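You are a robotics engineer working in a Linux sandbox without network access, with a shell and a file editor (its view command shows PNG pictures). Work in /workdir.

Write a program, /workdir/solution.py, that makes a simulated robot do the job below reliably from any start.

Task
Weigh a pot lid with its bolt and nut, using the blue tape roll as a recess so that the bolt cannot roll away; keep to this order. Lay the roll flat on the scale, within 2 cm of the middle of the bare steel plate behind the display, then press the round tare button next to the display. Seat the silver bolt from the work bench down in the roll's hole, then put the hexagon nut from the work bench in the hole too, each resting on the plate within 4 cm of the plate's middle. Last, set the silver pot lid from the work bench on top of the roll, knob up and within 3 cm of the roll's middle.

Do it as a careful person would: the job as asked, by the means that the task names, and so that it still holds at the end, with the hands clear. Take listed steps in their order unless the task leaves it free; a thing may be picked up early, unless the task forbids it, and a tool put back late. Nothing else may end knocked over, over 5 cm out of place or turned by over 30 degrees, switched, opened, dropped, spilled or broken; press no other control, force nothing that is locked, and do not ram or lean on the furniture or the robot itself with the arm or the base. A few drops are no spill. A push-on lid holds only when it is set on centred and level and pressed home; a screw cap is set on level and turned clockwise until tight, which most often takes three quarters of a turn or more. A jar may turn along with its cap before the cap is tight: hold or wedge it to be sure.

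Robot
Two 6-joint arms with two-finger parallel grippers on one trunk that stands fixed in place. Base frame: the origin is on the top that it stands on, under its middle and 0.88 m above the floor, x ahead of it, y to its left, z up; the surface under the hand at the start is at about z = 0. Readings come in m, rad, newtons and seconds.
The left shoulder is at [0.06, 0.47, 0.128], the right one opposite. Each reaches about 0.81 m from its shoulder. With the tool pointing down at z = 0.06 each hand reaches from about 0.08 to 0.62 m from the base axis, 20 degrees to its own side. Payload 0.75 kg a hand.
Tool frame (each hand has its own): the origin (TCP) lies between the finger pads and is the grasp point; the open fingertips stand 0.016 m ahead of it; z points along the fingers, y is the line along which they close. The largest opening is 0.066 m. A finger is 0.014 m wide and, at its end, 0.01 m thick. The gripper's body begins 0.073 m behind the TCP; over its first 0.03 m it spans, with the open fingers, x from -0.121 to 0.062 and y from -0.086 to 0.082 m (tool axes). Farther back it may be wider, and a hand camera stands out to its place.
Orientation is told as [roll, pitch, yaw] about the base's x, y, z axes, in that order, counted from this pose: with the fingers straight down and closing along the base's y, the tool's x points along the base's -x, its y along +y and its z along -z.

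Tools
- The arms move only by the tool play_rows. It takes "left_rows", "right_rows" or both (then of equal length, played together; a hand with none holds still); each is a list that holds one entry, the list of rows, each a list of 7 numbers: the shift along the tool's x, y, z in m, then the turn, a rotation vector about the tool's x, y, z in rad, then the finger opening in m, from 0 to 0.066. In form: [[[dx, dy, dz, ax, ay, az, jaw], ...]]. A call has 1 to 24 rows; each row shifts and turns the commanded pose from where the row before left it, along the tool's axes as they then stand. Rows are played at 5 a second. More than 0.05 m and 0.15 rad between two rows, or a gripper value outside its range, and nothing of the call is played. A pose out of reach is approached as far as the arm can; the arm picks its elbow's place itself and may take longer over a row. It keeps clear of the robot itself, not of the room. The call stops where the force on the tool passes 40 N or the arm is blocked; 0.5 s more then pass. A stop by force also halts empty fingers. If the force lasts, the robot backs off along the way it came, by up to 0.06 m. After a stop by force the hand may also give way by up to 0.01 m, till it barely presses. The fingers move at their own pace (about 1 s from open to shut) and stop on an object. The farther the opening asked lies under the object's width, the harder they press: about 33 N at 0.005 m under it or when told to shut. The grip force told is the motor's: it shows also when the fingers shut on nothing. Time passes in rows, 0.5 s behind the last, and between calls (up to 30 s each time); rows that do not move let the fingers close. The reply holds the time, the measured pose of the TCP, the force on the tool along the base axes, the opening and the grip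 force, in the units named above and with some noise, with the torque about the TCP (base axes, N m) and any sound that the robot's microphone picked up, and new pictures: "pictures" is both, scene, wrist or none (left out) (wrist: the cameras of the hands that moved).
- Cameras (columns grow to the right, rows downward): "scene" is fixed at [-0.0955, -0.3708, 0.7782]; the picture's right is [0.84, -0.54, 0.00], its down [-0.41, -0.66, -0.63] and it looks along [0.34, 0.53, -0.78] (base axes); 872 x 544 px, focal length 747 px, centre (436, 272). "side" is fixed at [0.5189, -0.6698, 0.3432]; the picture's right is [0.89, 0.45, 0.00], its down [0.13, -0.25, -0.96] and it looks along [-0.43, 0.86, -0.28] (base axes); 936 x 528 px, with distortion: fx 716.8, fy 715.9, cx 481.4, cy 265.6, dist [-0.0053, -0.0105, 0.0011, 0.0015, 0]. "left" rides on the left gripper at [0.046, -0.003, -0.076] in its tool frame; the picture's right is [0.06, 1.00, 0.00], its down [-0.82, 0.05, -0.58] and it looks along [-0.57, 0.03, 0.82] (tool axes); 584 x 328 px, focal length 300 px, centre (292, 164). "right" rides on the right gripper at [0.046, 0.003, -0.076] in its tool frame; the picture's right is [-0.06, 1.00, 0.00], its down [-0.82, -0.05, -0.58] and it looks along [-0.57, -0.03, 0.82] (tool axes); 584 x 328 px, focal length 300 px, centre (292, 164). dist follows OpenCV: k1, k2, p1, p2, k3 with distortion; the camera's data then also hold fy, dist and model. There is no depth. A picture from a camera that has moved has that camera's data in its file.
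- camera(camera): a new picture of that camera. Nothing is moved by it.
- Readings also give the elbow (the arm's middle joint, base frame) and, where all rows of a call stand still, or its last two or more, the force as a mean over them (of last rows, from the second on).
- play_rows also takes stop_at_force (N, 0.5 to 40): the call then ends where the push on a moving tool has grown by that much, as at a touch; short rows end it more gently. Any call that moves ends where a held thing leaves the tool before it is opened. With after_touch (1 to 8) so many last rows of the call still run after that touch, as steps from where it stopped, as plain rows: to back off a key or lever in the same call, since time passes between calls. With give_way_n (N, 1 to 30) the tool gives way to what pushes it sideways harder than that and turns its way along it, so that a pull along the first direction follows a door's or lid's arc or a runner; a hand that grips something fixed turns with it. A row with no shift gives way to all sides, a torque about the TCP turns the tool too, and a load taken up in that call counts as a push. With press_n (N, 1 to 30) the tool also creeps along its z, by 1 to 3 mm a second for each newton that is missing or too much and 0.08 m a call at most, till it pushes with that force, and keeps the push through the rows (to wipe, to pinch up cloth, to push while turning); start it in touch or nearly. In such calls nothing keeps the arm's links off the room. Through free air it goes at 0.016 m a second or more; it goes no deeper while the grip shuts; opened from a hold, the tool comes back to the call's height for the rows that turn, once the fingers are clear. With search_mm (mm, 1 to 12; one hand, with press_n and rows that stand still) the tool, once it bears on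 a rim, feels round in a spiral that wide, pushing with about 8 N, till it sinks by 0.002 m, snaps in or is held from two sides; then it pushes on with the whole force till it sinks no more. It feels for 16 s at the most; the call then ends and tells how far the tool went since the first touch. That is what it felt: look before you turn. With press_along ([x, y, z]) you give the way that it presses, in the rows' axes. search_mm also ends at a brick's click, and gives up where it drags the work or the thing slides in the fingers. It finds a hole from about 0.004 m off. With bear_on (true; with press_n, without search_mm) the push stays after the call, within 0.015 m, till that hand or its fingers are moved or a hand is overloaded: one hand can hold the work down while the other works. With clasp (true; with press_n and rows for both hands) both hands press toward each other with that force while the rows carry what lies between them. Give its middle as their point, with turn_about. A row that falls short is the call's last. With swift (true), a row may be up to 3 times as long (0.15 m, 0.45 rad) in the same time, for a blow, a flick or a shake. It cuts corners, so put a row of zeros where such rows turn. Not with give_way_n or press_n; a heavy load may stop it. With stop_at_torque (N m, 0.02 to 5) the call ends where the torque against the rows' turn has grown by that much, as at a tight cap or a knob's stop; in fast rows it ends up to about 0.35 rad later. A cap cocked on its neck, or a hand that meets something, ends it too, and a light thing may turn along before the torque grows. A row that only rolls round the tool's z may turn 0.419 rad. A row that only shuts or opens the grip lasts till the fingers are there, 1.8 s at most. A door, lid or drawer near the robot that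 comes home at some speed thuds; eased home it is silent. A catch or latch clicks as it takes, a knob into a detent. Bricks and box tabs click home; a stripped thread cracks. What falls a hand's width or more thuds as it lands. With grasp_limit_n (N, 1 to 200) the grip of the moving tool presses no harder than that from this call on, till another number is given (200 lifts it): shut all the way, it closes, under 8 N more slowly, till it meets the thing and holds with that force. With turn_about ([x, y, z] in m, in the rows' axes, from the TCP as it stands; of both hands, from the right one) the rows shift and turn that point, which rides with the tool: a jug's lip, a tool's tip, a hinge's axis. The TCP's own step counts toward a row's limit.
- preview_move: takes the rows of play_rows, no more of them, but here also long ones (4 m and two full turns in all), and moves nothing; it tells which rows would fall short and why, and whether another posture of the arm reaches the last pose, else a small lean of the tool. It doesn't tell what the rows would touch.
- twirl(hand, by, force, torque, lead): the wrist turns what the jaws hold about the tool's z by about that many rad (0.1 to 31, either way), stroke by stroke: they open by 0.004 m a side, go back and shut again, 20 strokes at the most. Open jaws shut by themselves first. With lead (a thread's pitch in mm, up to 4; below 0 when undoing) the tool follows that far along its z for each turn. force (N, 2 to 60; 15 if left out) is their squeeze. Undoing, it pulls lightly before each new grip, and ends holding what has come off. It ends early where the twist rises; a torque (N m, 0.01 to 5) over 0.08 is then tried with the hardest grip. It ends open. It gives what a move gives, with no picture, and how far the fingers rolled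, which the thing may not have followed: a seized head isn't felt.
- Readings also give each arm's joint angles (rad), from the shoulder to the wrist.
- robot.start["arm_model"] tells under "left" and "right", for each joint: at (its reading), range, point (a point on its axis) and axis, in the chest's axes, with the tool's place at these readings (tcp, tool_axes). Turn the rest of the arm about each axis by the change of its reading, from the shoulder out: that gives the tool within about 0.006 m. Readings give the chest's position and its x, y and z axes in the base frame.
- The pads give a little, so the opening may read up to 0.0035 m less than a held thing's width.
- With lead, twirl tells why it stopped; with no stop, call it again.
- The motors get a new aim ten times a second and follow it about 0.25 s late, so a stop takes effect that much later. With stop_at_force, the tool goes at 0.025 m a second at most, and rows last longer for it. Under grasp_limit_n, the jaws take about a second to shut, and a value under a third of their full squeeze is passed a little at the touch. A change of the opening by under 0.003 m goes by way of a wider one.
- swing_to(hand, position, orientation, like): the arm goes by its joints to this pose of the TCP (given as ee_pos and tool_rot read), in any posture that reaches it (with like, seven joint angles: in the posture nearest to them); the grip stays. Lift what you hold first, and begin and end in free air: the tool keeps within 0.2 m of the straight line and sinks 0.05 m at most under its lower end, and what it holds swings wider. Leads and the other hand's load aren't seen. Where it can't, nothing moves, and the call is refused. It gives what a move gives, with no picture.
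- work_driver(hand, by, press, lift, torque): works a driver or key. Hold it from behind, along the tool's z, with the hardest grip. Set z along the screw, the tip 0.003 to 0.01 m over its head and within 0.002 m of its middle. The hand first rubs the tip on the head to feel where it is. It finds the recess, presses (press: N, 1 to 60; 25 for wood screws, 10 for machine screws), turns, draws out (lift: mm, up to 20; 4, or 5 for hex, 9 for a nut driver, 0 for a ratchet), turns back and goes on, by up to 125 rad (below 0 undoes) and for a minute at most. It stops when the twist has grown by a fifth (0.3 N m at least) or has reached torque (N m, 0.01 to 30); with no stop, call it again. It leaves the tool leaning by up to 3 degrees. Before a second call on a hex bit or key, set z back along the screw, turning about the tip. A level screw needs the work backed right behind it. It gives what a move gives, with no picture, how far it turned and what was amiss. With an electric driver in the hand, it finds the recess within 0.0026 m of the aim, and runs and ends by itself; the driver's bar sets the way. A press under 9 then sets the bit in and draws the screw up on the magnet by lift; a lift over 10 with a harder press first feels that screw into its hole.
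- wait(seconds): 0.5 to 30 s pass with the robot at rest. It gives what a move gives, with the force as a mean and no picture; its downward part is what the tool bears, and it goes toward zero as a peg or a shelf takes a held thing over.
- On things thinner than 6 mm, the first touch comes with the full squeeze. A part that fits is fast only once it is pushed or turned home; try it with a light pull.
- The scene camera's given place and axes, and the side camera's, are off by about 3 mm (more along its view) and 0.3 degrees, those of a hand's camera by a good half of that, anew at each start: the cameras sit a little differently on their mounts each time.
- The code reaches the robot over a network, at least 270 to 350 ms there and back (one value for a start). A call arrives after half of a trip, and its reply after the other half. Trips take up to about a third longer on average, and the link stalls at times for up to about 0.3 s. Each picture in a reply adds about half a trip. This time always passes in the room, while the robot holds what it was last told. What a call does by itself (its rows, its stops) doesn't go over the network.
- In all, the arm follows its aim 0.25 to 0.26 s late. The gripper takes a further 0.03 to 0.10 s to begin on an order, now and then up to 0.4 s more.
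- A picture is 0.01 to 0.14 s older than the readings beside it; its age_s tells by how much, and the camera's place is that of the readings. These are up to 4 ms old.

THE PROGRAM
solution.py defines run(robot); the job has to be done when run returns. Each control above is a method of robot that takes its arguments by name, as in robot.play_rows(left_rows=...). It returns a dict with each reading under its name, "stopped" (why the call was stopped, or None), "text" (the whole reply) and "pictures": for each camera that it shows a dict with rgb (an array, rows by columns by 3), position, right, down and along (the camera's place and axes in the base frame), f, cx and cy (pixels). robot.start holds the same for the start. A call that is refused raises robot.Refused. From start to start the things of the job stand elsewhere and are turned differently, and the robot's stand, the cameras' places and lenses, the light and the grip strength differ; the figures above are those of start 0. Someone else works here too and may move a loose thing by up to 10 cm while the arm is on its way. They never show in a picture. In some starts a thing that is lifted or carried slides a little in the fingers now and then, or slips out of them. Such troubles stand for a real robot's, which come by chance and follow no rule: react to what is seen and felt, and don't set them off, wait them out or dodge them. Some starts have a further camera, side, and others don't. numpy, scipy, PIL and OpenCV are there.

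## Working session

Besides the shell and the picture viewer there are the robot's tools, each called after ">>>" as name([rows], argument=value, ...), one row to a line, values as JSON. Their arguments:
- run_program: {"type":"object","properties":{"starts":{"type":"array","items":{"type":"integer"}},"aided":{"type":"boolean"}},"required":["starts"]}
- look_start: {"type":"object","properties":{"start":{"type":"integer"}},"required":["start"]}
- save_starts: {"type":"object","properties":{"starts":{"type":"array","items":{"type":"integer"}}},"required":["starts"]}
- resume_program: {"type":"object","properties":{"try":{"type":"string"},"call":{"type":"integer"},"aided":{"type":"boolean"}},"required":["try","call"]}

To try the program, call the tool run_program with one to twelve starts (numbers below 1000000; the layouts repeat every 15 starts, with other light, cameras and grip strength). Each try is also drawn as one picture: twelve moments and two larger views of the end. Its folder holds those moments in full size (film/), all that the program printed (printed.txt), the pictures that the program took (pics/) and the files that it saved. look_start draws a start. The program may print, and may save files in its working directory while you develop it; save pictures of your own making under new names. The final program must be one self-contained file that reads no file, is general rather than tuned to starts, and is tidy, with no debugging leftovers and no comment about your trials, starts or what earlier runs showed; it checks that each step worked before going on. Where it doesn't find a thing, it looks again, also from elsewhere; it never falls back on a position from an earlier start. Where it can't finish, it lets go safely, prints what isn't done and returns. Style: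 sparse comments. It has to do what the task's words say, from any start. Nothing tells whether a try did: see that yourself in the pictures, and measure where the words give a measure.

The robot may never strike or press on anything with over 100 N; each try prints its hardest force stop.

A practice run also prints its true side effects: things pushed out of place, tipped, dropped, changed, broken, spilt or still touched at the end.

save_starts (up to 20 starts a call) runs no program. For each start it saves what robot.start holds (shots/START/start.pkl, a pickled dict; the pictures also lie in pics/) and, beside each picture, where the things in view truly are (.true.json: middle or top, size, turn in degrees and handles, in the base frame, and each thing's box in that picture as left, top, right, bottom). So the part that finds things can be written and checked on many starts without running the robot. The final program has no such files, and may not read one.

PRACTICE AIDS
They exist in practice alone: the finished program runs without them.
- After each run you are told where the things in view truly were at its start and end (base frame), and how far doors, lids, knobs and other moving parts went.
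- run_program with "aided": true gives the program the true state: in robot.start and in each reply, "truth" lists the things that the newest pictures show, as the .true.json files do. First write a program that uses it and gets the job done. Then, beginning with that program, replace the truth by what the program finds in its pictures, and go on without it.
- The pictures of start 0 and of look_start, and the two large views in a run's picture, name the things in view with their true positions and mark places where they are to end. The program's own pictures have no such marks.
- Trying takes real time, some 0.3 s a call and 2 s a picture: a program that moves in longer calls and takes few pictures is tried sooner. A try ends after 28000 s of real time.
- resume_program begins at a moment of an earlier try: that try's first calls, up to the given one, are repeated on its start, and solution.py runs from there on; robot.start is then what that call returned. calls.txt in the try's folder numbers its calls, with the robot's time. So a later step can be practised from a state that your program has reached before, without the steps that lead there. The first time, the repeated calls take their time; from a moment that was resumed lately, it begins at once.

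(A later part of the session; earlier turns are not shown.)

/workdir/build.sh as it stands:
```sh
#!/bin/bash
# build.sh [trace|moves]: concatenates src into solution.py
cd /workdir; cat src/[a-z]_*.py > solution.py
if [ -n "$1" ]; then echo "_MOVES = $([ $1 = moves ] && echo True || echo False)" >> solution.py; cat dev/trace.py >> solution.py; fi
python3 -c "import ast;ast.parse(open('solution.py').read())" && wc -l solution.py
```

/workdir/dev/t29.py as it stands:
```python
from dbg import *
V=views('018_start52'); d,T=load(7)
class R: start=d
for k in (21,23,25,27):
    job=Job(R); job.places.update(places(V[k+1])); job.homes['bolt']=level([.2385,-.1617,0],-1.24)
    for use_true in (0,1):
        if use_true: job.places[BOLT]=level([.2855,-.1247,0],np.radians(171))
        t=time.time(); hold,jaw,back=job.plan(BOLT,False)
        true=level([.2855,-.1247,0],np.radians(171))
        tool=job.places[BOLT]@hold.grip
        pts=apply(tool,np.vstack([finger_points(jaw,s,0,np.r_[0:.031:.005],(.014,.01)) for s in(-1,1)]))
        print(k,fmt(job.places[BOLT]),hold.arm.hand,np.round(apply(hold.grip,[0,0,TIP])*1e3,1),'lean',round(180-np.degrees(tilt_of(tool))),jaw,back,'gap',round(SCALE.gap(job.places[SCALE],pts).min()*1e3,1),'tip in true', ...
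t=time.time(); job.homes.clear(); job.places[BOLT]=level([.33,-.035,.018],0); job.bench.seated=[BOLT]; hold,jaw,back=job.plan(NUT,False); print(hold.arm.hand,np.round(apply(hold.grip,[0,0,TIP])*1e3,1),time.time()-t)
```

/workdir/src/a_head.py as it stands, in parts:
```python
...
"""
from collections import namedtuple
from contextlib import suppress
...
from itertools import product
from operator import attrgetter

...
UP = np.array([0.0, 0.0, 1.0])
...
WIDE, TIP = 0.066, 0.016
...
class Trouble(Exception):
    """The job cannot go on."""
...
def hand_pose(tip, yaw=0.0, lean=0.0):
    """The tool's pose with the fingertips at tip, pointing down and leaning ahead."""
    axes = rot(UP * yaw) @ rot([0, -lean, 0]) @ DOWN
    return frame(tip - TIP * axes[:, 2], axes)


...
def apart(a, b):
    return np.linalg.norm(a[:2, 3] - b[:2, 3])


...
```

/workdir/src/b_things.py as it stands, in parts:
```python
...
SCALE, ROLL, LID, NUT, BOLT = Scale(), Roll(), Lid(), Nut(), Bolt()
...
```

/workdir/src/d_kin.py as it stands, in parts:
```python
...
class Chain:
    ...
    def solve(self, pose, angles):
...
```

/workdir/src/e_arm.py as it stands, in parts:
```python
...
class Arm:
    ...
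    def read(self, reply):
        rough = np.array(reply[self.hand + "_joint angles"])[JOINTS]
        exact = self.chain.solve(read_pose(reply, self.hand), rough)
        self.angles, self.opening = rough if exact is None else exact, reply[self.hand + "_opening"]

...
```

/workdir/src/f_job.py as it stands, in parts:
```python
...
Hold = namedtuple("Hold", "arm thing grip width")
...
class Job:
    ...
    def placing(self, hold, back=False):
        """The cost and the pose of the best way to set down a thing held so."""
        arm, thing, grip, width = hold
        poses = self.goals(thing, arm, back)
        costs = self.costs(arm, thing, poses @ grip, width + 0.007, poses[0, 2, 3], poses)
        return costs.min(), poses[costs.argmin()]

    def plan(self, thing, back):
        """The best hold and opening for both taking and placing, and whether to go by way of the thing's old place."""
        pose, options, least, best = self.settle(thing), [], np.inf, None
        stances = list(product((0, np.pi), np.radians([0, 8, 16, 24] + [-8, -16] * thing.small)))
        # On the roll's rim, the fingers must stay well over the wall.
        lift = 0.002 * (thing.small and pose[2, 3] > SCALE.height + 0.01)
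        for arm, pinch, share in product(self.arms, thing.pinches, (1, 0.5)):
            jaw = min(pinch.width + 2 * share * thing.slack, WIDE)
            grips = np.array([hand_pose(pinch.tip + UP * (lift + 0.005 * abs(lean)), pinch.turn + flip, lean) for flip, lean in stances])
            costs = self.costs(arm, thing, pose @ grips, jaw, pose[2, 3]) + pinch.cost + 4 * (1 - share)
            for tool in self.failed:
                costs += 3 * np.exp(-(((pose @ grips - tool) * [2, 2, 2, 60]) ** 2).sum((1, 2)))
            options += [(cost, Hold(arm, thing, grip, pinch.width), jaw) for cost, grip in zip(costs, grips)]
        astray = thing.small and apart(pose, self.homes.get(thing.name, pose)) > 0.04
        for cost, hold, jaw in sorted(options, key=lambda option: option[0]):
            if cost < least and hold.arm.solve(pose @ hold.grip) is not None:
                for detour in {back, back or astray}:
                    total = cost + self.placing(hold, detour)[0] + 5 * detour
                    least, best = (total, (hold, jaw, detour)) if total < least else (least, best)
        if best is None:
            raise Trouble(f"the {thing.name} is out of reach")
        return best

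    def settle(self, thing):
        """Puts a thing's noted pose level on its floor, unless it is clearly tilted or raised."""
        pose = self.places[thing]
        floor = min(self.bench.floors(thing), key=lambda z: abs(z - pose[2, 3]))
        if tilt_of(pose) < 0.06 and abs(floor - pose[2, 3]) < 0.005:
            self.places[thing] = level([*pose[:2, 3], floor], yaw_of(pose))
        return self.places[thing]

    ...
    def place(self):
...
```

```bash
cd /workdir && python3 - <<'E'
p='src/f_job.py'; s=open(p).read()
old=s[s.index("    def plan(self"):s.index("    def settle(self")]
s=s.replace(old,'''    def holds(self, thing, pose):
        """The ways to take a thing, the easiest first: cost, stance of the hand, hold and opening."""
        options, stances = [], list(product((0, np.pi), np.radians([0, 8, 16, 24] + [-8, -16] * thing.small)))
        # On the roll's rim, the fingers must stay well over the wall.
        lift = 0.002 * (thing.small and pose[2, 3] > SCALE.height + 0.01)
        for arm, pinch, share in product(self.arms, thing.pinches, (1, 0.5)):
            jaw = min(pinch.width + 2 * share * thing.slack, WIDE)
            grips = np.array([hand_pose(pinch.tip + UP * (lift + 0.005 * abs(lean)), pinch.turn + flip, lean) for flip, lean in stances])
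            costs = self.costs(arm, thing, pose @ grips, jaw, pose[2, 3]) + pinch.cost + 4 * (1 - share)
            for tool in self.failed:
                costs += 3 * np.exp(-(((pose @ grips - tool) * [2, 2, 2, 60]) ** 2).sum((1, 2)))
            options += [(cost, stance, Hold(arm, thing, grip, pinch.width), jaw) for cost, stance, grip in zip(costs, stances, grips)]
        return sorted(options, key=itemgetter(0))

    def plan(self, thing, back):
        """The best hold and opening for both taking and placing, and whether to go by way of the thing's old place."""
        pose, weighed, least, best = self.settle(thing), Counter(), np.inf, None
        astray = thing.small and apart(pose, self.homes.get(thing.name, pose)) > 0.04
        for cost, stance, hold, jaw in self.holds(thing, pose):
            if cost < least and weighed[hold.arm, stance] < 4 and hold.arm.solve(pose @ hold.grip) is not None:
                weighed[hold.arm, stance] += 1
                for detour in {back, back or astray}:
                    total = cost + self.placing(hold, detour)[0] + 5 * detour
                    least, best = (total, (hold, jaw, detour)) if total < least else (least, best)
        if best is None:
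            raise Trouble(f"the {thing.name} is out of reach")
        return best

''')
open(p,'w').write(s)
p='src/a_head.py'; s=open(p).read()
s=s.replace("from collections import namedtuple","from collections import Counter, namedtuple").replace("from operator import attrgetter","from operator import attrgetter, itemgetter")
open(p,'w').write(s)
E
cd dev && python3 t29.py; cd ..; ./build.sh
```

```text
21 [284.4 -122.0 0.0 y167 t0] right [0.  6.  4.1] lean 24 0.066 True gap -1.8 tip in true [2.  3.5 4.1] 0.1
21 [285.5 -124.7 0.0 y171 t0] right [0.  6.  4.1] lean 24 0.066 True gap 4.2 tip in true [-0.   6.   4.1] 0.1
23 [287.5 -123.4 0.0 y168 t0] right [0.  6.  4.1] lean 24 0.066 True gap 0.4 tip in true [-1.4  4.4  4.1] 0.1
23 [285.5 -124.7 0.0 y171 t0] right [0.  6.  4.1] lean 24 0.066 True gap 4.2 tip in true [-0.   6.   4.1] 0.1
25 [287.3 -122.6 0.0 y166 t0] right [0.  6.  4.1] lean 24 0.066 True gap -1.3 tip in true [-1.   3.6  4.1] 0.1
25 [285.5 -124.7 0.0 y171 t0] right [0.  6.  4.1] lean 24 0.066 True gap 4.2 tip in true [-0.   6.   4.1] 0.1
27 [285.0 -122.5 0.0 y167 t0] right [0.  6.  4.1] lean 24 0.066 True gap -1.2 tip in true [1.2 3.9 4.1] 0.1
27 [285.5 -124.7 0.0 y171 t0] right [0.  6.  4.1] lean 24 0.066 True gap 4.2 tip in true [-0.   6.   4.1] 0.1
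left [0. 0. 2.] 8.90452265739441
1258 solution.py
```

>>> run_program(starts=[60,61,62,63,64,65,66,67,68,69])

```text
start 60: the program ran to its end; ended at 382 s after 158 calls; force stops 0; side effects: none; picture: runs/019_start60/film.png
truly, at the start (base frame, m): masking tape middle [0.34, -0.16, 0.013], turned -90.0 degrees; kitchen scale pan top [0.323, 0.019, 0.018], turned -90.0 degrees; kitchen scale tare button middle [0.219, -0.036, 0.019], slid to -0.0 (shut 0.0, open 0.002); bolt middle [0.228, -0.146, 0.009], turned 22.0 degrees; nut middle [0.237, 0.224, 0.004], turned 120.0 degrees; metal lid middle [0.35, 0.22, 0.031], turned -90.0 degrees; kitchen scale middle [0.305, 0.019, 0.009], turned -90.0 degrees; copper drum middle [0.588, -0.139, 0.072], turned -70.0 degrees; sanding block middle [0.27, 0.37, 0.015], turned -10.0 degrees; hand brush middle [0.4, 0.47, 0.039], turned -87.0 degrees
truly, at the end (base frame, m): masking tape middle [0.321, 0.017, 0.031], turned -105.0 degrees; kitchen scale pan top [0.323, 0.019, 0.018], turned -90.0 degrees; kitchen scale tare button middle [0.219, -0.036, 0.019], slid to -0.0 (shut 0.0, open 0.002); bolt middle [0.318, 0.023, 0.027], turned 29.0 degrees; nut middle [0.337, -0.001, 0.022], turned 76.0 degrees; metal lid middle [0.321, 0.015, 0.058], turned -118.0 degrees; sanding block middle [0.27, 0.37, 0.015], turned -10.0 degrees; polish tin middle [0.265, 0.52, 0.014], turned -80.0 degrees; hand brush middle [0.4, 0.47, 0.039], turned -87.0 degrees; degreaser bottle trigger middle [0.375, 0.709, 0.18], turned to -0.0 degrees (shut 0.0, open 20.0); degreaser bottle middle [0.385, 0.68, 0.112], turned -70.0 degrees; index card middle [0.25, 0.7, 0.001], turned -86.0 degrees; copper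 drum middle [0.6, 0.49, 0.072], turned -90.0 degrees; copper drum middle [0.62, -0.458, 0.072], turned -20.0 degrees
truly, parts that move: kitchen scale tare button slides from 0 (shut) to 2 (open) mm: -0 at the start, -0 to 2 on the way, -0 at the end; degreaser bottle trigger turns from 0 (shut) to 20 (open) degrees: -0 at the start, -0 to -0 on the way, -0 at the end
lid: it is no longer there
Done.

start 61: the program ran to its end; ended at 364 s after 152 calls; force stops 0; side effects: none; picture: runs/019_start61/film.png
truly, at the start (base frame, m): masking tape middle [0.332, -0.29, 0.013], turned -119.0 degrees; kitchen scale pan top [0.323, -0.081, 0.018], turned -90.0 degrees; kitchen scale tare button middle [0.219, -0.136, 0.019], slid to -0.0 (shut 0.0, open 0.002); bolt middle [0.182, -0.258, 0.009], turned 148.0 degrees; nut middle [0.208, 0.027, 0.004], turned 74.0 degrees; metal lid middle [0.35, 0.12, 0.031], turned -90.0 degrees; kitchen scale middle [0.305, -0.081, 0.009], turned -90.0 degrees; sanding block middle [0.27, 0.27, 0.015], turned -10.0 degrees; hand brush middle [0.4, 0.37, 0.039], turned -87.0 degrees; copper drum middle [0.588, -0.239, 0.072], turned -70.0 degrees
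truly, at the end (base frame, m): masking tape middle [0.32, -0.08, 0.031], turned -120.0 degrees; kitchen scale pan top [0.323, -0.081, 0.018], turned -90.0 degrees; kitchen scale tare button middle [0.219, -0.136, 0.019], slid to -0.0 (shut 0.0, open 0.002); bolt middle [0.315, -0.071, 0.027], turned -156.0 degrees; nut middle [0.322, -0.094, 0.022], turned 45.0 degrees; metal lid middle [0.321, -0.08, 0.058], turned -74.0 degrees; degreaser bottle trigger middle [0.375, 0.609, 0.18], turned to -0.0 degrees (shut 0.0, open 20.0); polish tin middle [0.265, 0.42, 0.014], turned -80.0 degrees; degreaser bottle middle [0.385, 0.58, 0.112], turned -70.0 degrees; hand brush middle [0.4, 0.37, 0.039], turned -87.0 degrees; sanding block middle [0.27, 0.27, 0.015], turned -10.0 degrees; index card middle [0.25, 0.6, 0.001], turned -86.0 degrees; ink pad middle [0.143, 0.625, 0.008], turned 0.0 degrees; pot handle middle [0.046, 0.653, 0.008], turned -81.0 degrees; copper drum middle [0.6, 0.39, 0.072], turned -90.0 degrees; rubber stamp middle [0.385, 0.73, 0.039], turned -90.0 degrees
truly, parts that move: kitchen scale tare button slides from 0 (shut) to 2 (open) mm: -0 at the start, -0 to 2 on the way, -0 at the end; degreaser bottle trigger turns from 0 (shut) to 20 (open) degrees: -0 at the start, -0 to -0 on the way, -0 at the end
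Done.

start 62: the program ran to its end; ended at 356 s after 150 calls; force stops 0; side effects: none; picture: runs/019_start62/film.png
truly, at the start (base frame, m): masking tape middle [0.311, -0.214, 0.013], turned -94.0 degrees; kitchen scale pan top [0.323, -0.031, 0.018], turned -90.0 degrees; kitchen scale tare button middle [0.219, -0.086, 0.019], slid to -0.0 (shut 0.0, open 0.002); bolt middle [0.191, -0.207, 0.009], turned -44.0 degrees; nut middle [0.24, 0.094, 0.004], turned 171.0 degrees; metal lid middle [0.35, 0.17, 0.031], turned -90.0 degrees; kitchen scale middle [0.305, -0.031, 0.009], turned -90.0 degrees; copper drum middle [0.588, -0.189, 0.072], turned -70.0 degrees; copper drum middle [0.62, -0.508, 0.072], turned -20.0 degrees; sanding block middle [0.27, 0.32, 0.015], turned -10.0 degrees; hand brush middle [0.4, 0.42, 0.039], turned -87.0 degrees
truly, at the end (base frame, m): masking tape middle [0.322, -0.034, 0.031], turned -81.0 degrees; kitchen scale pan top [0.323, -0.031, 0.018], turned -90.0 degrees; kitchen scale tare button middle [0.219, -0.086, 0.019], slid to -0.0 (shut 0.0, open 0.002); bolt middle [0.315, -0.026, 0.027], turned -153.0 degrees; nut middle [0.328, -0.05, 0.022], turned 165.0 degrees; metal lid middle [0.323, -0.036, 0.058], turned -90.0 degrees; polish tin middle [0.265, 0.47, 0.014], turned -80.0 degrees; sanding block middle [0.27, 0.32, 0.015], turned -10.0 degrees; hand brush middle [0.4, 0.42, 0.039], turned -87.0 degrees; degreaser bottle trigger middle [0.375, 0.659, 0.18], turned to -0.0 degrees (shut 0.0, open 20.0); degreaser bottle middle [0.385, 0.63, 0.112], turned -70.0 degrees; index card middle [0.25, 0.65, 0.001], turned -86.0 degrees; ink pad middle [0.143, 0.675, 0.008], turned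 0.0 degrees; copper drum middle [0.6, 0.44, 0.072], turned -90.0 degrees; copper drum middle [0.62, -0.508, 0.072], turned -20.0 degrees
truly, parts that move: kitchen scale tare button slides from 0 (shut) to 2 (open) mm: -0 at the start, -0 to 2 on the way, -0 at the end; degreaser bottle trigger turns from 0 (shut) to 20 (open) degrees: -0 at the start, -0 to -0 on the way, -0 at the end
Done.

start 63: the program ran to its end; ended at 346 s after 152 calls; force stops 0; side effects: none; picture: runs/019_start63/film.png
truly, at the start (base frame, m): masking tape middle [0.322, -0.234, 0.013], turned 8.0 degrees; kitchen scale pan top [0.323, -0.031, 0.018], turned -90.0 degrees; kitchen scale tare button middle [0.219, -0.086, 0.019], slid to -0.0 (shut 0.0, open 0.002); bolt middle [0.193, -0.177, 0.009], turned -90.0 degrees; nut middle [0.219, 0.165, 0.004], turned -26.0 degrees; metal lid middle [0.35, 0.17, 0.031], turned -90.0 degrees; kitchen scale middle [0.305, -0.031, 0.009], turned -90.0 degrees; copper drum middle [0.588, -0.189, 0.072], turned -70.0 degrees; sanding block middle [0.27, 0.32, 0.015], turned -10.0 degrees; hand brush middle [0.4, 0.42, 0.039], turned -87.0 degrees
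truly, at the end (base frame, m): masking tape middle [0.32, -0.034, 0.031], turned 3.0 degrees; kitchen scale pan top [0.323, -0.031, 0.018], turned -90.0 degrees; kitchen scale tare button middle [0.219, -0.086, 0.019], slid to -0.0 (shut 0.0, open 0.002); bolt middle [0.314, -0.026, 0.027], turned -153.0 degrees; nut middle [0.326, -0.046, 0.022], turned -60.0 degrees; metal lid middle [0.322, -0.036, 0.058], turned -90.0 degrees; polish tin middle [0.265, 0.47, 0.014], turned -80.0 degrees; sanding block middle [0.27, 0.32, 0.015], turned -10.0 degrees; hand brush middle [0.4, 0.42, 0.039], turned -87.0 degrees; degreaser bottle trigger middle [0.375, 0.659, 0.18], turned to -0.0 degrees (shut 0.0, open 20.0); degreaser bottle middle [0.385, 0.63, 0.112], turned -70.0 degrees; index card middle [0.25, 0.65, 0.001], turned -86.0 degrees; ink pad middle [0.143, 0.675, 0.008], turned 0.0 degrees; copper drum middle [0.6, 0.44, 0.072], turned -90.0 degrees; pot handle middle [0.046, 0.703, 0.008], turned -81.0 degrees; copper drum middle [0.62, -0.508, 0.072], turned -20.0 degrees
truly, parts that move: kitchen scale tare button slides from 0 (shut) to 2 (open) mm: -0 at the start, -0 to 2 on the way, -0 at the end; degreaser bottle trigger turns from 0 (shut) to 20 (open) degrees: -0 at the start, -0 to -0 on the way, -0 at the end
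Done.

start 64: the program ran to its end; ended at 353 s after 155 calls; force stops 0; side effects: none; picture: runs/019_start64/film.png
truly, at the start (base frame, m): masking tape middle [0.324, -0.296, 0.013], turned -59.0 degrees; kitchen scale pan top [0.323, -0.081, 0.018], turned -90.0 degrees; kitchen scale tare button middle [0.219, -0.136, 0.019], slid to -0.0 (shut 0.0, open 0.002); bolt middle [0.192, -0.23, 0.009], turned 3.0 degrees; nut middle [0.232, 0.14, 0.004], turned 150.0 degrees; metal lid middle [0.35, 0.12, 0.031], turned -90.0 degrees; kitchen scale middle [0.305, -0.081, 0.009], turned -90.0 degrees; sanding block middle [0.27, 0.27, 0.015], turned -10.0 degrees; copper drum middle [0.588, -0.239, 0.072], turned -70.0 degrees; hand brush middle [0.4, 0.37, 0.039], turned -87.0 degrees
truly, at the end (base frame, m): masking tape middle [0.321, -0.083, 0.031], turned -60.0 degrees; kitchen scale pan top [0.323, -0.081, 0.018], turned -90.0 degrees; kitchen scale tare button middle [0.219, -0.136, 0.019], slid to -0.0 (shut 0.0, open 0.002); bolt middle [0.319, -0.075, 0.027], turned 24.0 degrees; nut middle [0.32, -0.094, 0.022], turned 120.0 degrees; metal lid middle [0.321, -0.086, 0.058], turned -80.0 degrees; polish tin middle [0.265, 0.42, 0.014], turned -80.0 degrees; degreaser bottle middle [0.385, 0.58, 0.112], turned -70.0 degrees; hand brush middle [0.4, 0.37, 0.039], turned -87.0 degrees; sanding block middle [0.27, 0.27, 0.015], turned -10.0 degrees; index card middle [0.25, 0.6, 0.001], turned -86.0 degrees; ink pad middle [0.143, 0.625, 0.008], turned 0.0 degrees; copper drum middle [0.6, 0.39, 0.072], turned -90.0 degrees; steel parts dish middle [0.235, 0.76, 0.021], turned -90.0 degrees; kitchen scale middle [0.305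, -0.081, 0.009], turned -90.0 degrees; copper drum middle [0.588, -0.239, 0.072], turned -70.0 degrees
truly, parts that move: kitchen scale tare button slides from 0 (shut) to 2 (open) mm: -0 at the start, -0 to 2 on the way, -0 at the end
Done.

start 65: the program ran to its end; ended at 359 s after 148 calls; force stops 0; side effects: none; picture: runs/019_start65/film.png
truly, at the start (base frame, m): masking tape middle [0.325, -0.226, 0.013], turned -66.0 degrees; kitchen scale pan top [0.323, -0.031, 0.018], turned -90.0 degrees; kitchen scale tare button middle [0.219, -0.086, 0.019], slid to -0.0 (shut 0.0, open 0.002); bolt middle [0.197, -0.218, 0.009], turned -149.0 degrees; nut middle [0.207, 0.079, 0.004], turned -6.0 degrees; metal lid middle [0.38, 0.164, 0.031], turned -91.0 degrees; kitchen scale middle [0.305, -0.031, 0.009], turned -90.0 degrees; copper drum middle [0.588, -0.189, 0.072], turned -70.0 degrees; sanding block middle [0.27, 0.32, 0.015], turned -10.0 degrees; hand brush middle [0.4, 0.42, 0.039], turned -87.0 degrees; copper drum middle [0.62, -0.508, 0.072], turned -20.0 degrees
truly, at the end (base frame, m): masking tape middle [0.321, -0.026, 0.031], turned -60.0 degrees; kitchen scale pan top [0.323, -0.031, 0.018], turned -90.0 degrees; kitchen scale tare button middle [0.219, -0.086, 0.019], slid to -0.0 (shut 0.0, open 0.002); bolt middle [0.315, -0.019, 0.027], turned -153.0 degrees; nut middle [0.324, -0.044, 0.022], turned -15.0 degrees; metal lid middle [0.322, -0.029, 0.058], turned -151.0 degrees; polish tin middle [0.265, 0.47, 0.014], turned -80.0 degrees; sanding block middle [0.27, 0.32, 0.015], turned -10.0 degrees; hand brush middle [0.4, 0.42, 0.039], turned -87.0 degrees; degreaser bottle middle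 [0.385, 0.63, 0.112], turned -70.0 degrees; index card middle [0.25, 0.65, 0.001], turned -86.0 degrees; ink pad middle [0.143, 0.675, 0.008], turned 0.0 degrees; copper drum middle [0.6, 0.44, 0.072], turned -90.0 degrees; copper drum middle [0.62, -0.508, 0.072], turned -20.0 degrees
truly, parts that move: kitchen scale tare button slides from 0 (shut) to 2 (open) mm: -0 at the start, -0 to 2 on the way, -0 at the end; degreaser bottle trigger turns from 0 (shut) to 20 (open) degrees: -0 at the start, -0 to -0 on the way, -0 at the end
Done.

start 66: the program ran to its end; ended at 384 s after 155 calls; force stops 0; side effects: none; picture: runs/019_start66/film.png
truly, at the start (base frame, m): masking tape middle [0.33, -0.269, 0.013], turned 7.0 degrees; kitchen scale pan top [0.323, -0.081, 0.018], turned -90.0 degrees; kitchen scale tare button middle [0.219, -0.136, 0.019], slid to -0.0 (shut 0.0, open 0.002); bolt middle [0.198, -0.281, 0.009], turned 109.0 degrees; nut middle [0.215, 0.056, 0.004], turned 32.0 degrees; metal lid middle [0.372, 0.115, 0.031], turned -1.0 degrees; kitchen scale middle [0.305, -0.081, 0.009], turned -90.0 degrees; sanding block middle [0.27, 0.27, 0.015], turned -10.0 degrees; copper drum middle [0.588, -0.239, 0.072], turned -70.0 degrees; hand brush middle [0.4, 0.37, 0.039], turned -87.0 degrees; copper drum middle [0.62, -0.558, 0.072], turned -20.0 degrees
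truly, at the end (base frame, m): masking tape middle [0.32, -0.085, 0.031], turned 3.0 degrees; kitchen scale pan top [0.323, -0.081, 0.018], turned -90.0 degrees; kitchen scale tare button middle [0.219, -0.136, 0.019], slid to -0.0 (shut 0.0, open 0.002); bolt middle [0.317, -0.078, 0.027], turned 24.0 degrees; nut middle [0.329, -0.094, 0.022], turned -179.0 degrees; metal lid middle [0.321, -0.088, 0.058], turned -31.0 degrees; degreaser bottle trigger middle [0.375, 0.609, 0.18], turned to -0.0 degrees (shut 0.0, open 20.0); polish tin middle [0.265, 0.42, 0.014], turned -80.0 degrees; degreaser bottle middle [0.385, 0.58, 0.112], turned -70.0 degrees; hand brush middle [0.4, 0.37, 0.039], turned -87.0 degrees; sanding block middle [0.27, 0.27, 0.015], turned -10.0 degrees; index card middle [0.25, 0.6, 0.001], turned -86.0 degrees; ink pad middle [0.143, 0.625, 0.008], turned 0.0 degrees; pot handle middle [0.046, 0.653, 0.008], turned -81.0 degrees; pot handle middle [-0.018, 0.649, 0.008], turned -90.0 degrees; steel parts dish middle [0.235, 0.76, 0.021], turned -90.0 degrees
truly, parts that move: kitchen scale tare button slides from 0 (shut) to 2 (open) mm: -0 at the start, -0 to 2 on the way, -0 at the end; degreaser bottle trigger turns from 0 (shut) to 20 (open) degrees: -0 at the start, -0 to -0 on the way, -0 at the end
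Done.

start 67: the program ran to its end; ended at 490 s after 195 calls; force stops 0; side effects: none; picture: runs/019_start67/film.png
truly, at the start (base frame, m): masking tape middle [0.34, -0.21, 0.013], turned -90.0 degrees; kitchen scale pan top [0.323, -0.031, 0.018], turned -90.0 degrees; kitchen scale tare button middle [0.219, -0.086, 0.019], slid to -0.0 (shut 0.0, open 0.002); bolt middle [0.231, -0.164, 0.009], turned -71.0 degrees; nut middle [0.211, 0.169, 0.004], turned -101.0 degrees; metal lid middle [0.35, 0.17, 0.031], turned -90.0 degrees; kitchen scale middle [0.305, -0.031, 0.009], turned -90.0 degrees; sanding block middle [0.27, 0.32, 0.015], turned -10.0 degrees; copper drum middle [0.588, -0.189, 0.072], turned -70.0 degrees; hand brush middle [0.4, 0.42, 0.039], turned -87.0 degrees; polish tin middle [0.265, 0.47, 0.014], turned -80.0 degrees; copper drum middle [0.6, 0.44, 0.072], turned -90.0 degrees
truly, at the end (base frame, m): masking tape middle [0.32, -0.03, 0.031], turned -90.0 degrees; kitchen scale pan top [0.323, -0.031, 0.018], turned -90.0 degrees; kitchen scale tare button middle [0.219, -0.086, 0.019], slid to -0.0 (shut 0.0, open 0.002); bolt middle [0.317, -0.021, 0.027], turned 26.0 degrees; nut middle [0.334, -0.045, 0.022], turned -105.0 degrees; metal lid middle [0.32, -0.031, 0.058], turned -91.0 degrees; polish tin middle [0.265, 0.47, 0.014], turned -80.0 degrees; sanding block middle [0.27, 0.32, 0.015], turned -10.0 degrees; hand brush middle [0.4, 0.42, 0.039], turned -87.0 degrees; degreaser bottle middle [0.385, 0.63, 0.112], turned -70.0 degrees; index card middle [0.25, 0.65, 0.001], turned -86.0 degrees; ink pad middle [0.143, 0.675, 0.008], turned 0.0 degrees; copper drum middle [0.6, 0.44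, 0.072], turned -90.0 degrees; pot handle middle [0.046, 0.703, 0.008], turned -81.0 degrees; copper drum middle [0.62, -0.508, 0.072], turned -20.0 degrees
truly, parts that move: kitchen scale tare button slides from 0 (shut) to 2 (open) mm: -0 at the start, -0 to 2 on the way, -0 at the end
roll: it is no longer there
bolt: it slipped out of the fingers
Done.

start 68: the program ran to its end; ended at 347 s after 148 calls; force stops 0; side effects: none; picture: runs/019_start68/film.png
truly, at the start (base frame, m): masking tape middle [0.325, -0.176, 0.013], turned 85.0 degrees; kitchen scale pan top [0.323, 0.019, 0.018], turned -90.0 degrees; kitchen scale tare button middle [0.219, -0.036, 0.019], slid to -0.0 (shut 0.0, open 0.002); bolt middle [0.199, -0.139, 0.009], turned 7.0 degrees; nut middle [0.197, 0.189, 0.004], turned 179.0 degrees; metal lid middle [0.35, 0.22, 0.031], turned -90.0 degrees; kitchen scale middle [0.305, 0.019, 0.009], turned -90.0 degrees; copper drum middle [0.588, -0.139, 0.072], turned -70.0 degrees; sanding block middle [0.27, 0.37, 0.015], turned -10.0 degrees; hand brush middle [0.4, 0.47, 0.039], turned -87.0 degrees; copper drum middle [0.62, -0.458, 0.072], turned -20.0 degrees
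truly, at the end (base frame, m): masking tape middle [0.321, 0.019, 0.031], turned 101.0 degrees; kitchen scale pan top [0.323, 0.019, 0.018], turned -90.0 degrees; kitchen scale tare button middle [0.219, -0.036, 0.019], slid to -0.0 (shut 0.0, open 0.002); bolt middle [0.319, 0.028, 0.027], turned 28.0 degrees; nut middle [0.321, 0.007, 0.022], turned -180.0 degrees; metal lid middle [0.32, 0.019, 0.058], turned -90.0 degrees; sanding block middle [0.27, 0.37, 0.015], turned -10.0 degrees; polish tin middle [0.265, 0.52, 0.014], turned -80.0 degrees; hand brush middle [0.4, 0.47, 0.039], turned -87.0 degrees; degreaser bottle middle [0.385, 0.68, 0.112], turned -70.0 degrees; index card middle [0.25, 0.7, 0.001], turned -86.0 degrees; ink pad middle [0.143, 0.725, 0.008], turned 0.0 degrees; copper drum middle [0.6, 0.49, 0.072], turned -90.0 degrees; copper drum middle [0.62, -0.458, 0.072], turned -20.0 degrees
truly, parts that move: kitchen scale tare button slides from 0 (shut) to 2 (open) mm: -0 at the start, -0 to 2 on the way, -0 at the end
Done.

start 69: the program ran to its end; ended at 446 s after 171 calls; force stops 0; side effects: none; picture: runs/019_start69/film.png
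truly, at the start (base frame, m): masking tape middle [0.339, -0.249, 0.013], turned -163.0 degrees; kitchen scale pan top [0.323, -0.031, 0.018], turned -90.0 degrees; kitchen scale tare button middle [0.219, -0.086, 0.019], slid to -0.0 (shut 0.0, open 0.002); bolt middle [0.197, -0.246, 0.009], turned 164.0 degrees; nut middle [0.235, 0.084, 0.004], turned 128.0 degrees; metal lid middle [0.35, 0.17, 0.031], turned -90.0 degrees; kitchen scale middle [0.305, -0.031, 0.009], turned -90.0 degrees; copper drum middle [0.588, -0.189, 0.072], turned -70.0 degrees; sanding block middle [0.27, 0.32, 0.015], turned -10.0 degrees; hand brush middle [0.4, 0.42, 0.039], turned -87.0 degrees; copper drum middle [0.62, -0.508, 0.072], turned -20.0 degrees
truly, at the end (base frame, m): masking tape middle [0.322, -0.03, 0.031], turned -162.0 degrees; kitchen scale pan top [0.323, -0.031, 0.018], turned -90.0 degrees; kitchen scale tare button middle [0.219, -0.086, 0.019], slid to -0.0 (shut 0.0, open 0.002); bolt middle [0.316, -0.021, 0.027], turned -153.0 degrees; nut middle [0.327, -0.05, 0.022], turned 165.0 degrees; metal lid middle [0.322, -0.032, 0.058], turned -90.0 degrees; polish tin middle [0.265, 0.47, 0.014], turned -80.0 degrees; sanding block middle [0.27, 0.32, 0.015], turned -10.0 degrees; hand brush middle [0.4, 0.42, 0.039], turned -87.0 degrees; degreaser bottle middle [0.385, 0.63, 0.112], turned -70.0 degrees; index card middle [0.25, 0.65, 0.001], turned -86.0 degrees; ink pad middle [0.143, 0.675, 0.008], turned 0.0 degrees; copper drum middle [0.6, 0.44, 0.072], turned -90.0 degrees; pot handle middle [0.046, 0.703, 0.008], turned -81.0 degrees; copper drum middle [0.62, -0.508, 0.072], turned -20.0 degrees
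truly, parts that move: kitchen scale tare button slides from 0 (shut) to 2 (open) mm: -0 at the start, -0 to 2 on the way, -0 at the end
bolt: the grasp missed
Done.
```

```bash
cd /workdir && mkdir -p backup && cp solution.py backup/solution_v1.py && cp -r src backup/src_v1; ls runs/019_start67; cat runs/019_start67/printed.txt
```

```text
calls.txt
film
film.png
pics
printed.txt
solution.py
roll: it is no longer there
bolt: it slipped out of the fingers
Done.
```

View /workdir/runs/019_start67/film.png

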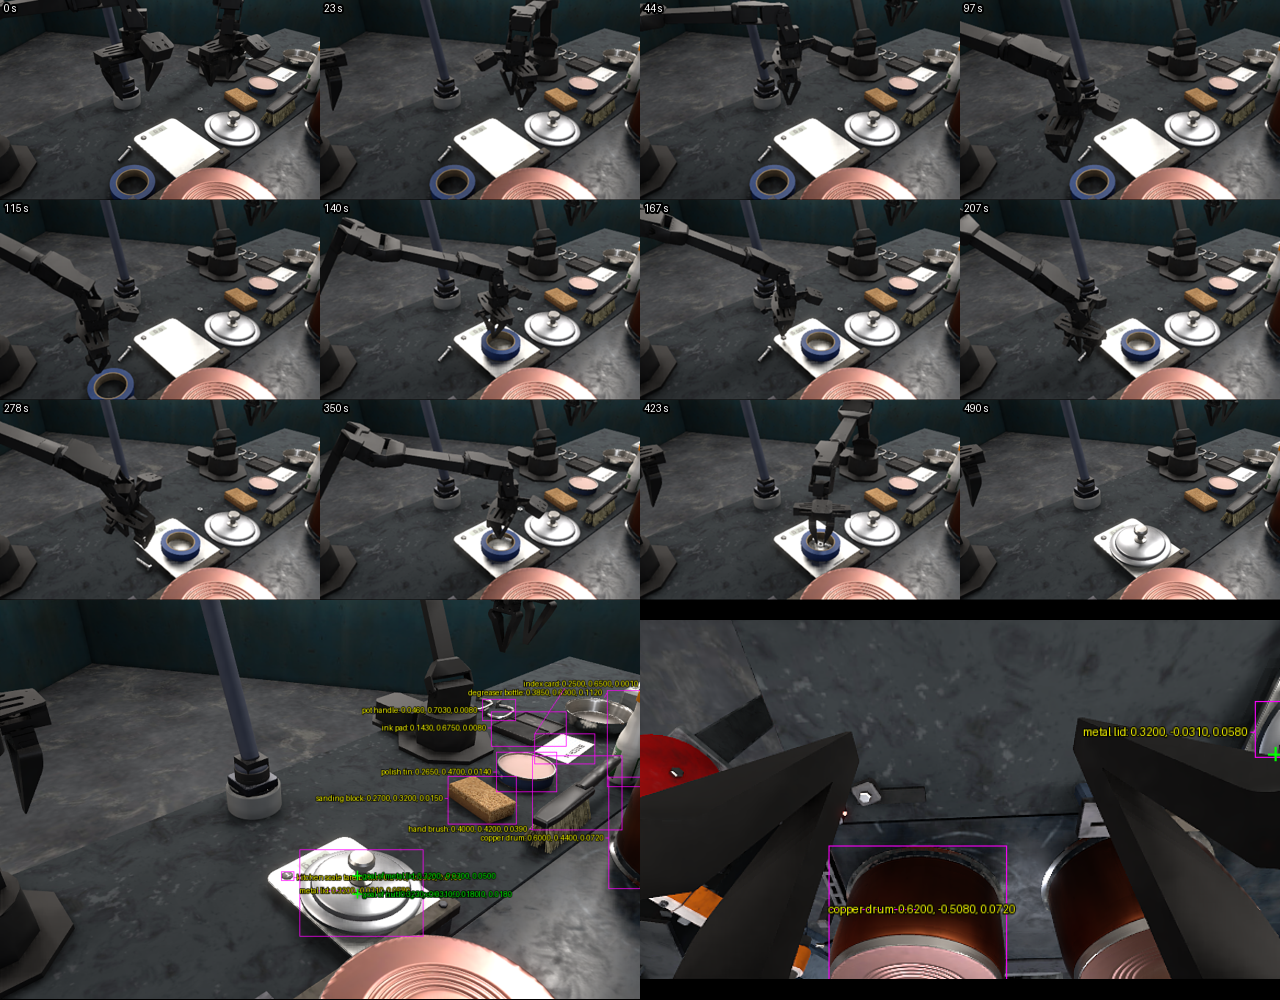

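```bash
cd /workdir && ./build.sh trace && cat >> solution.py <<'E'
_NOSIDE=0.5
_DROPS={'bolt':[(.09,.125),(.09,.125),(.09,.125)],'nut':[(.085,.11),(.085,.11),(0.0,.035)]}
E
```

```text
1448 solution.py
```

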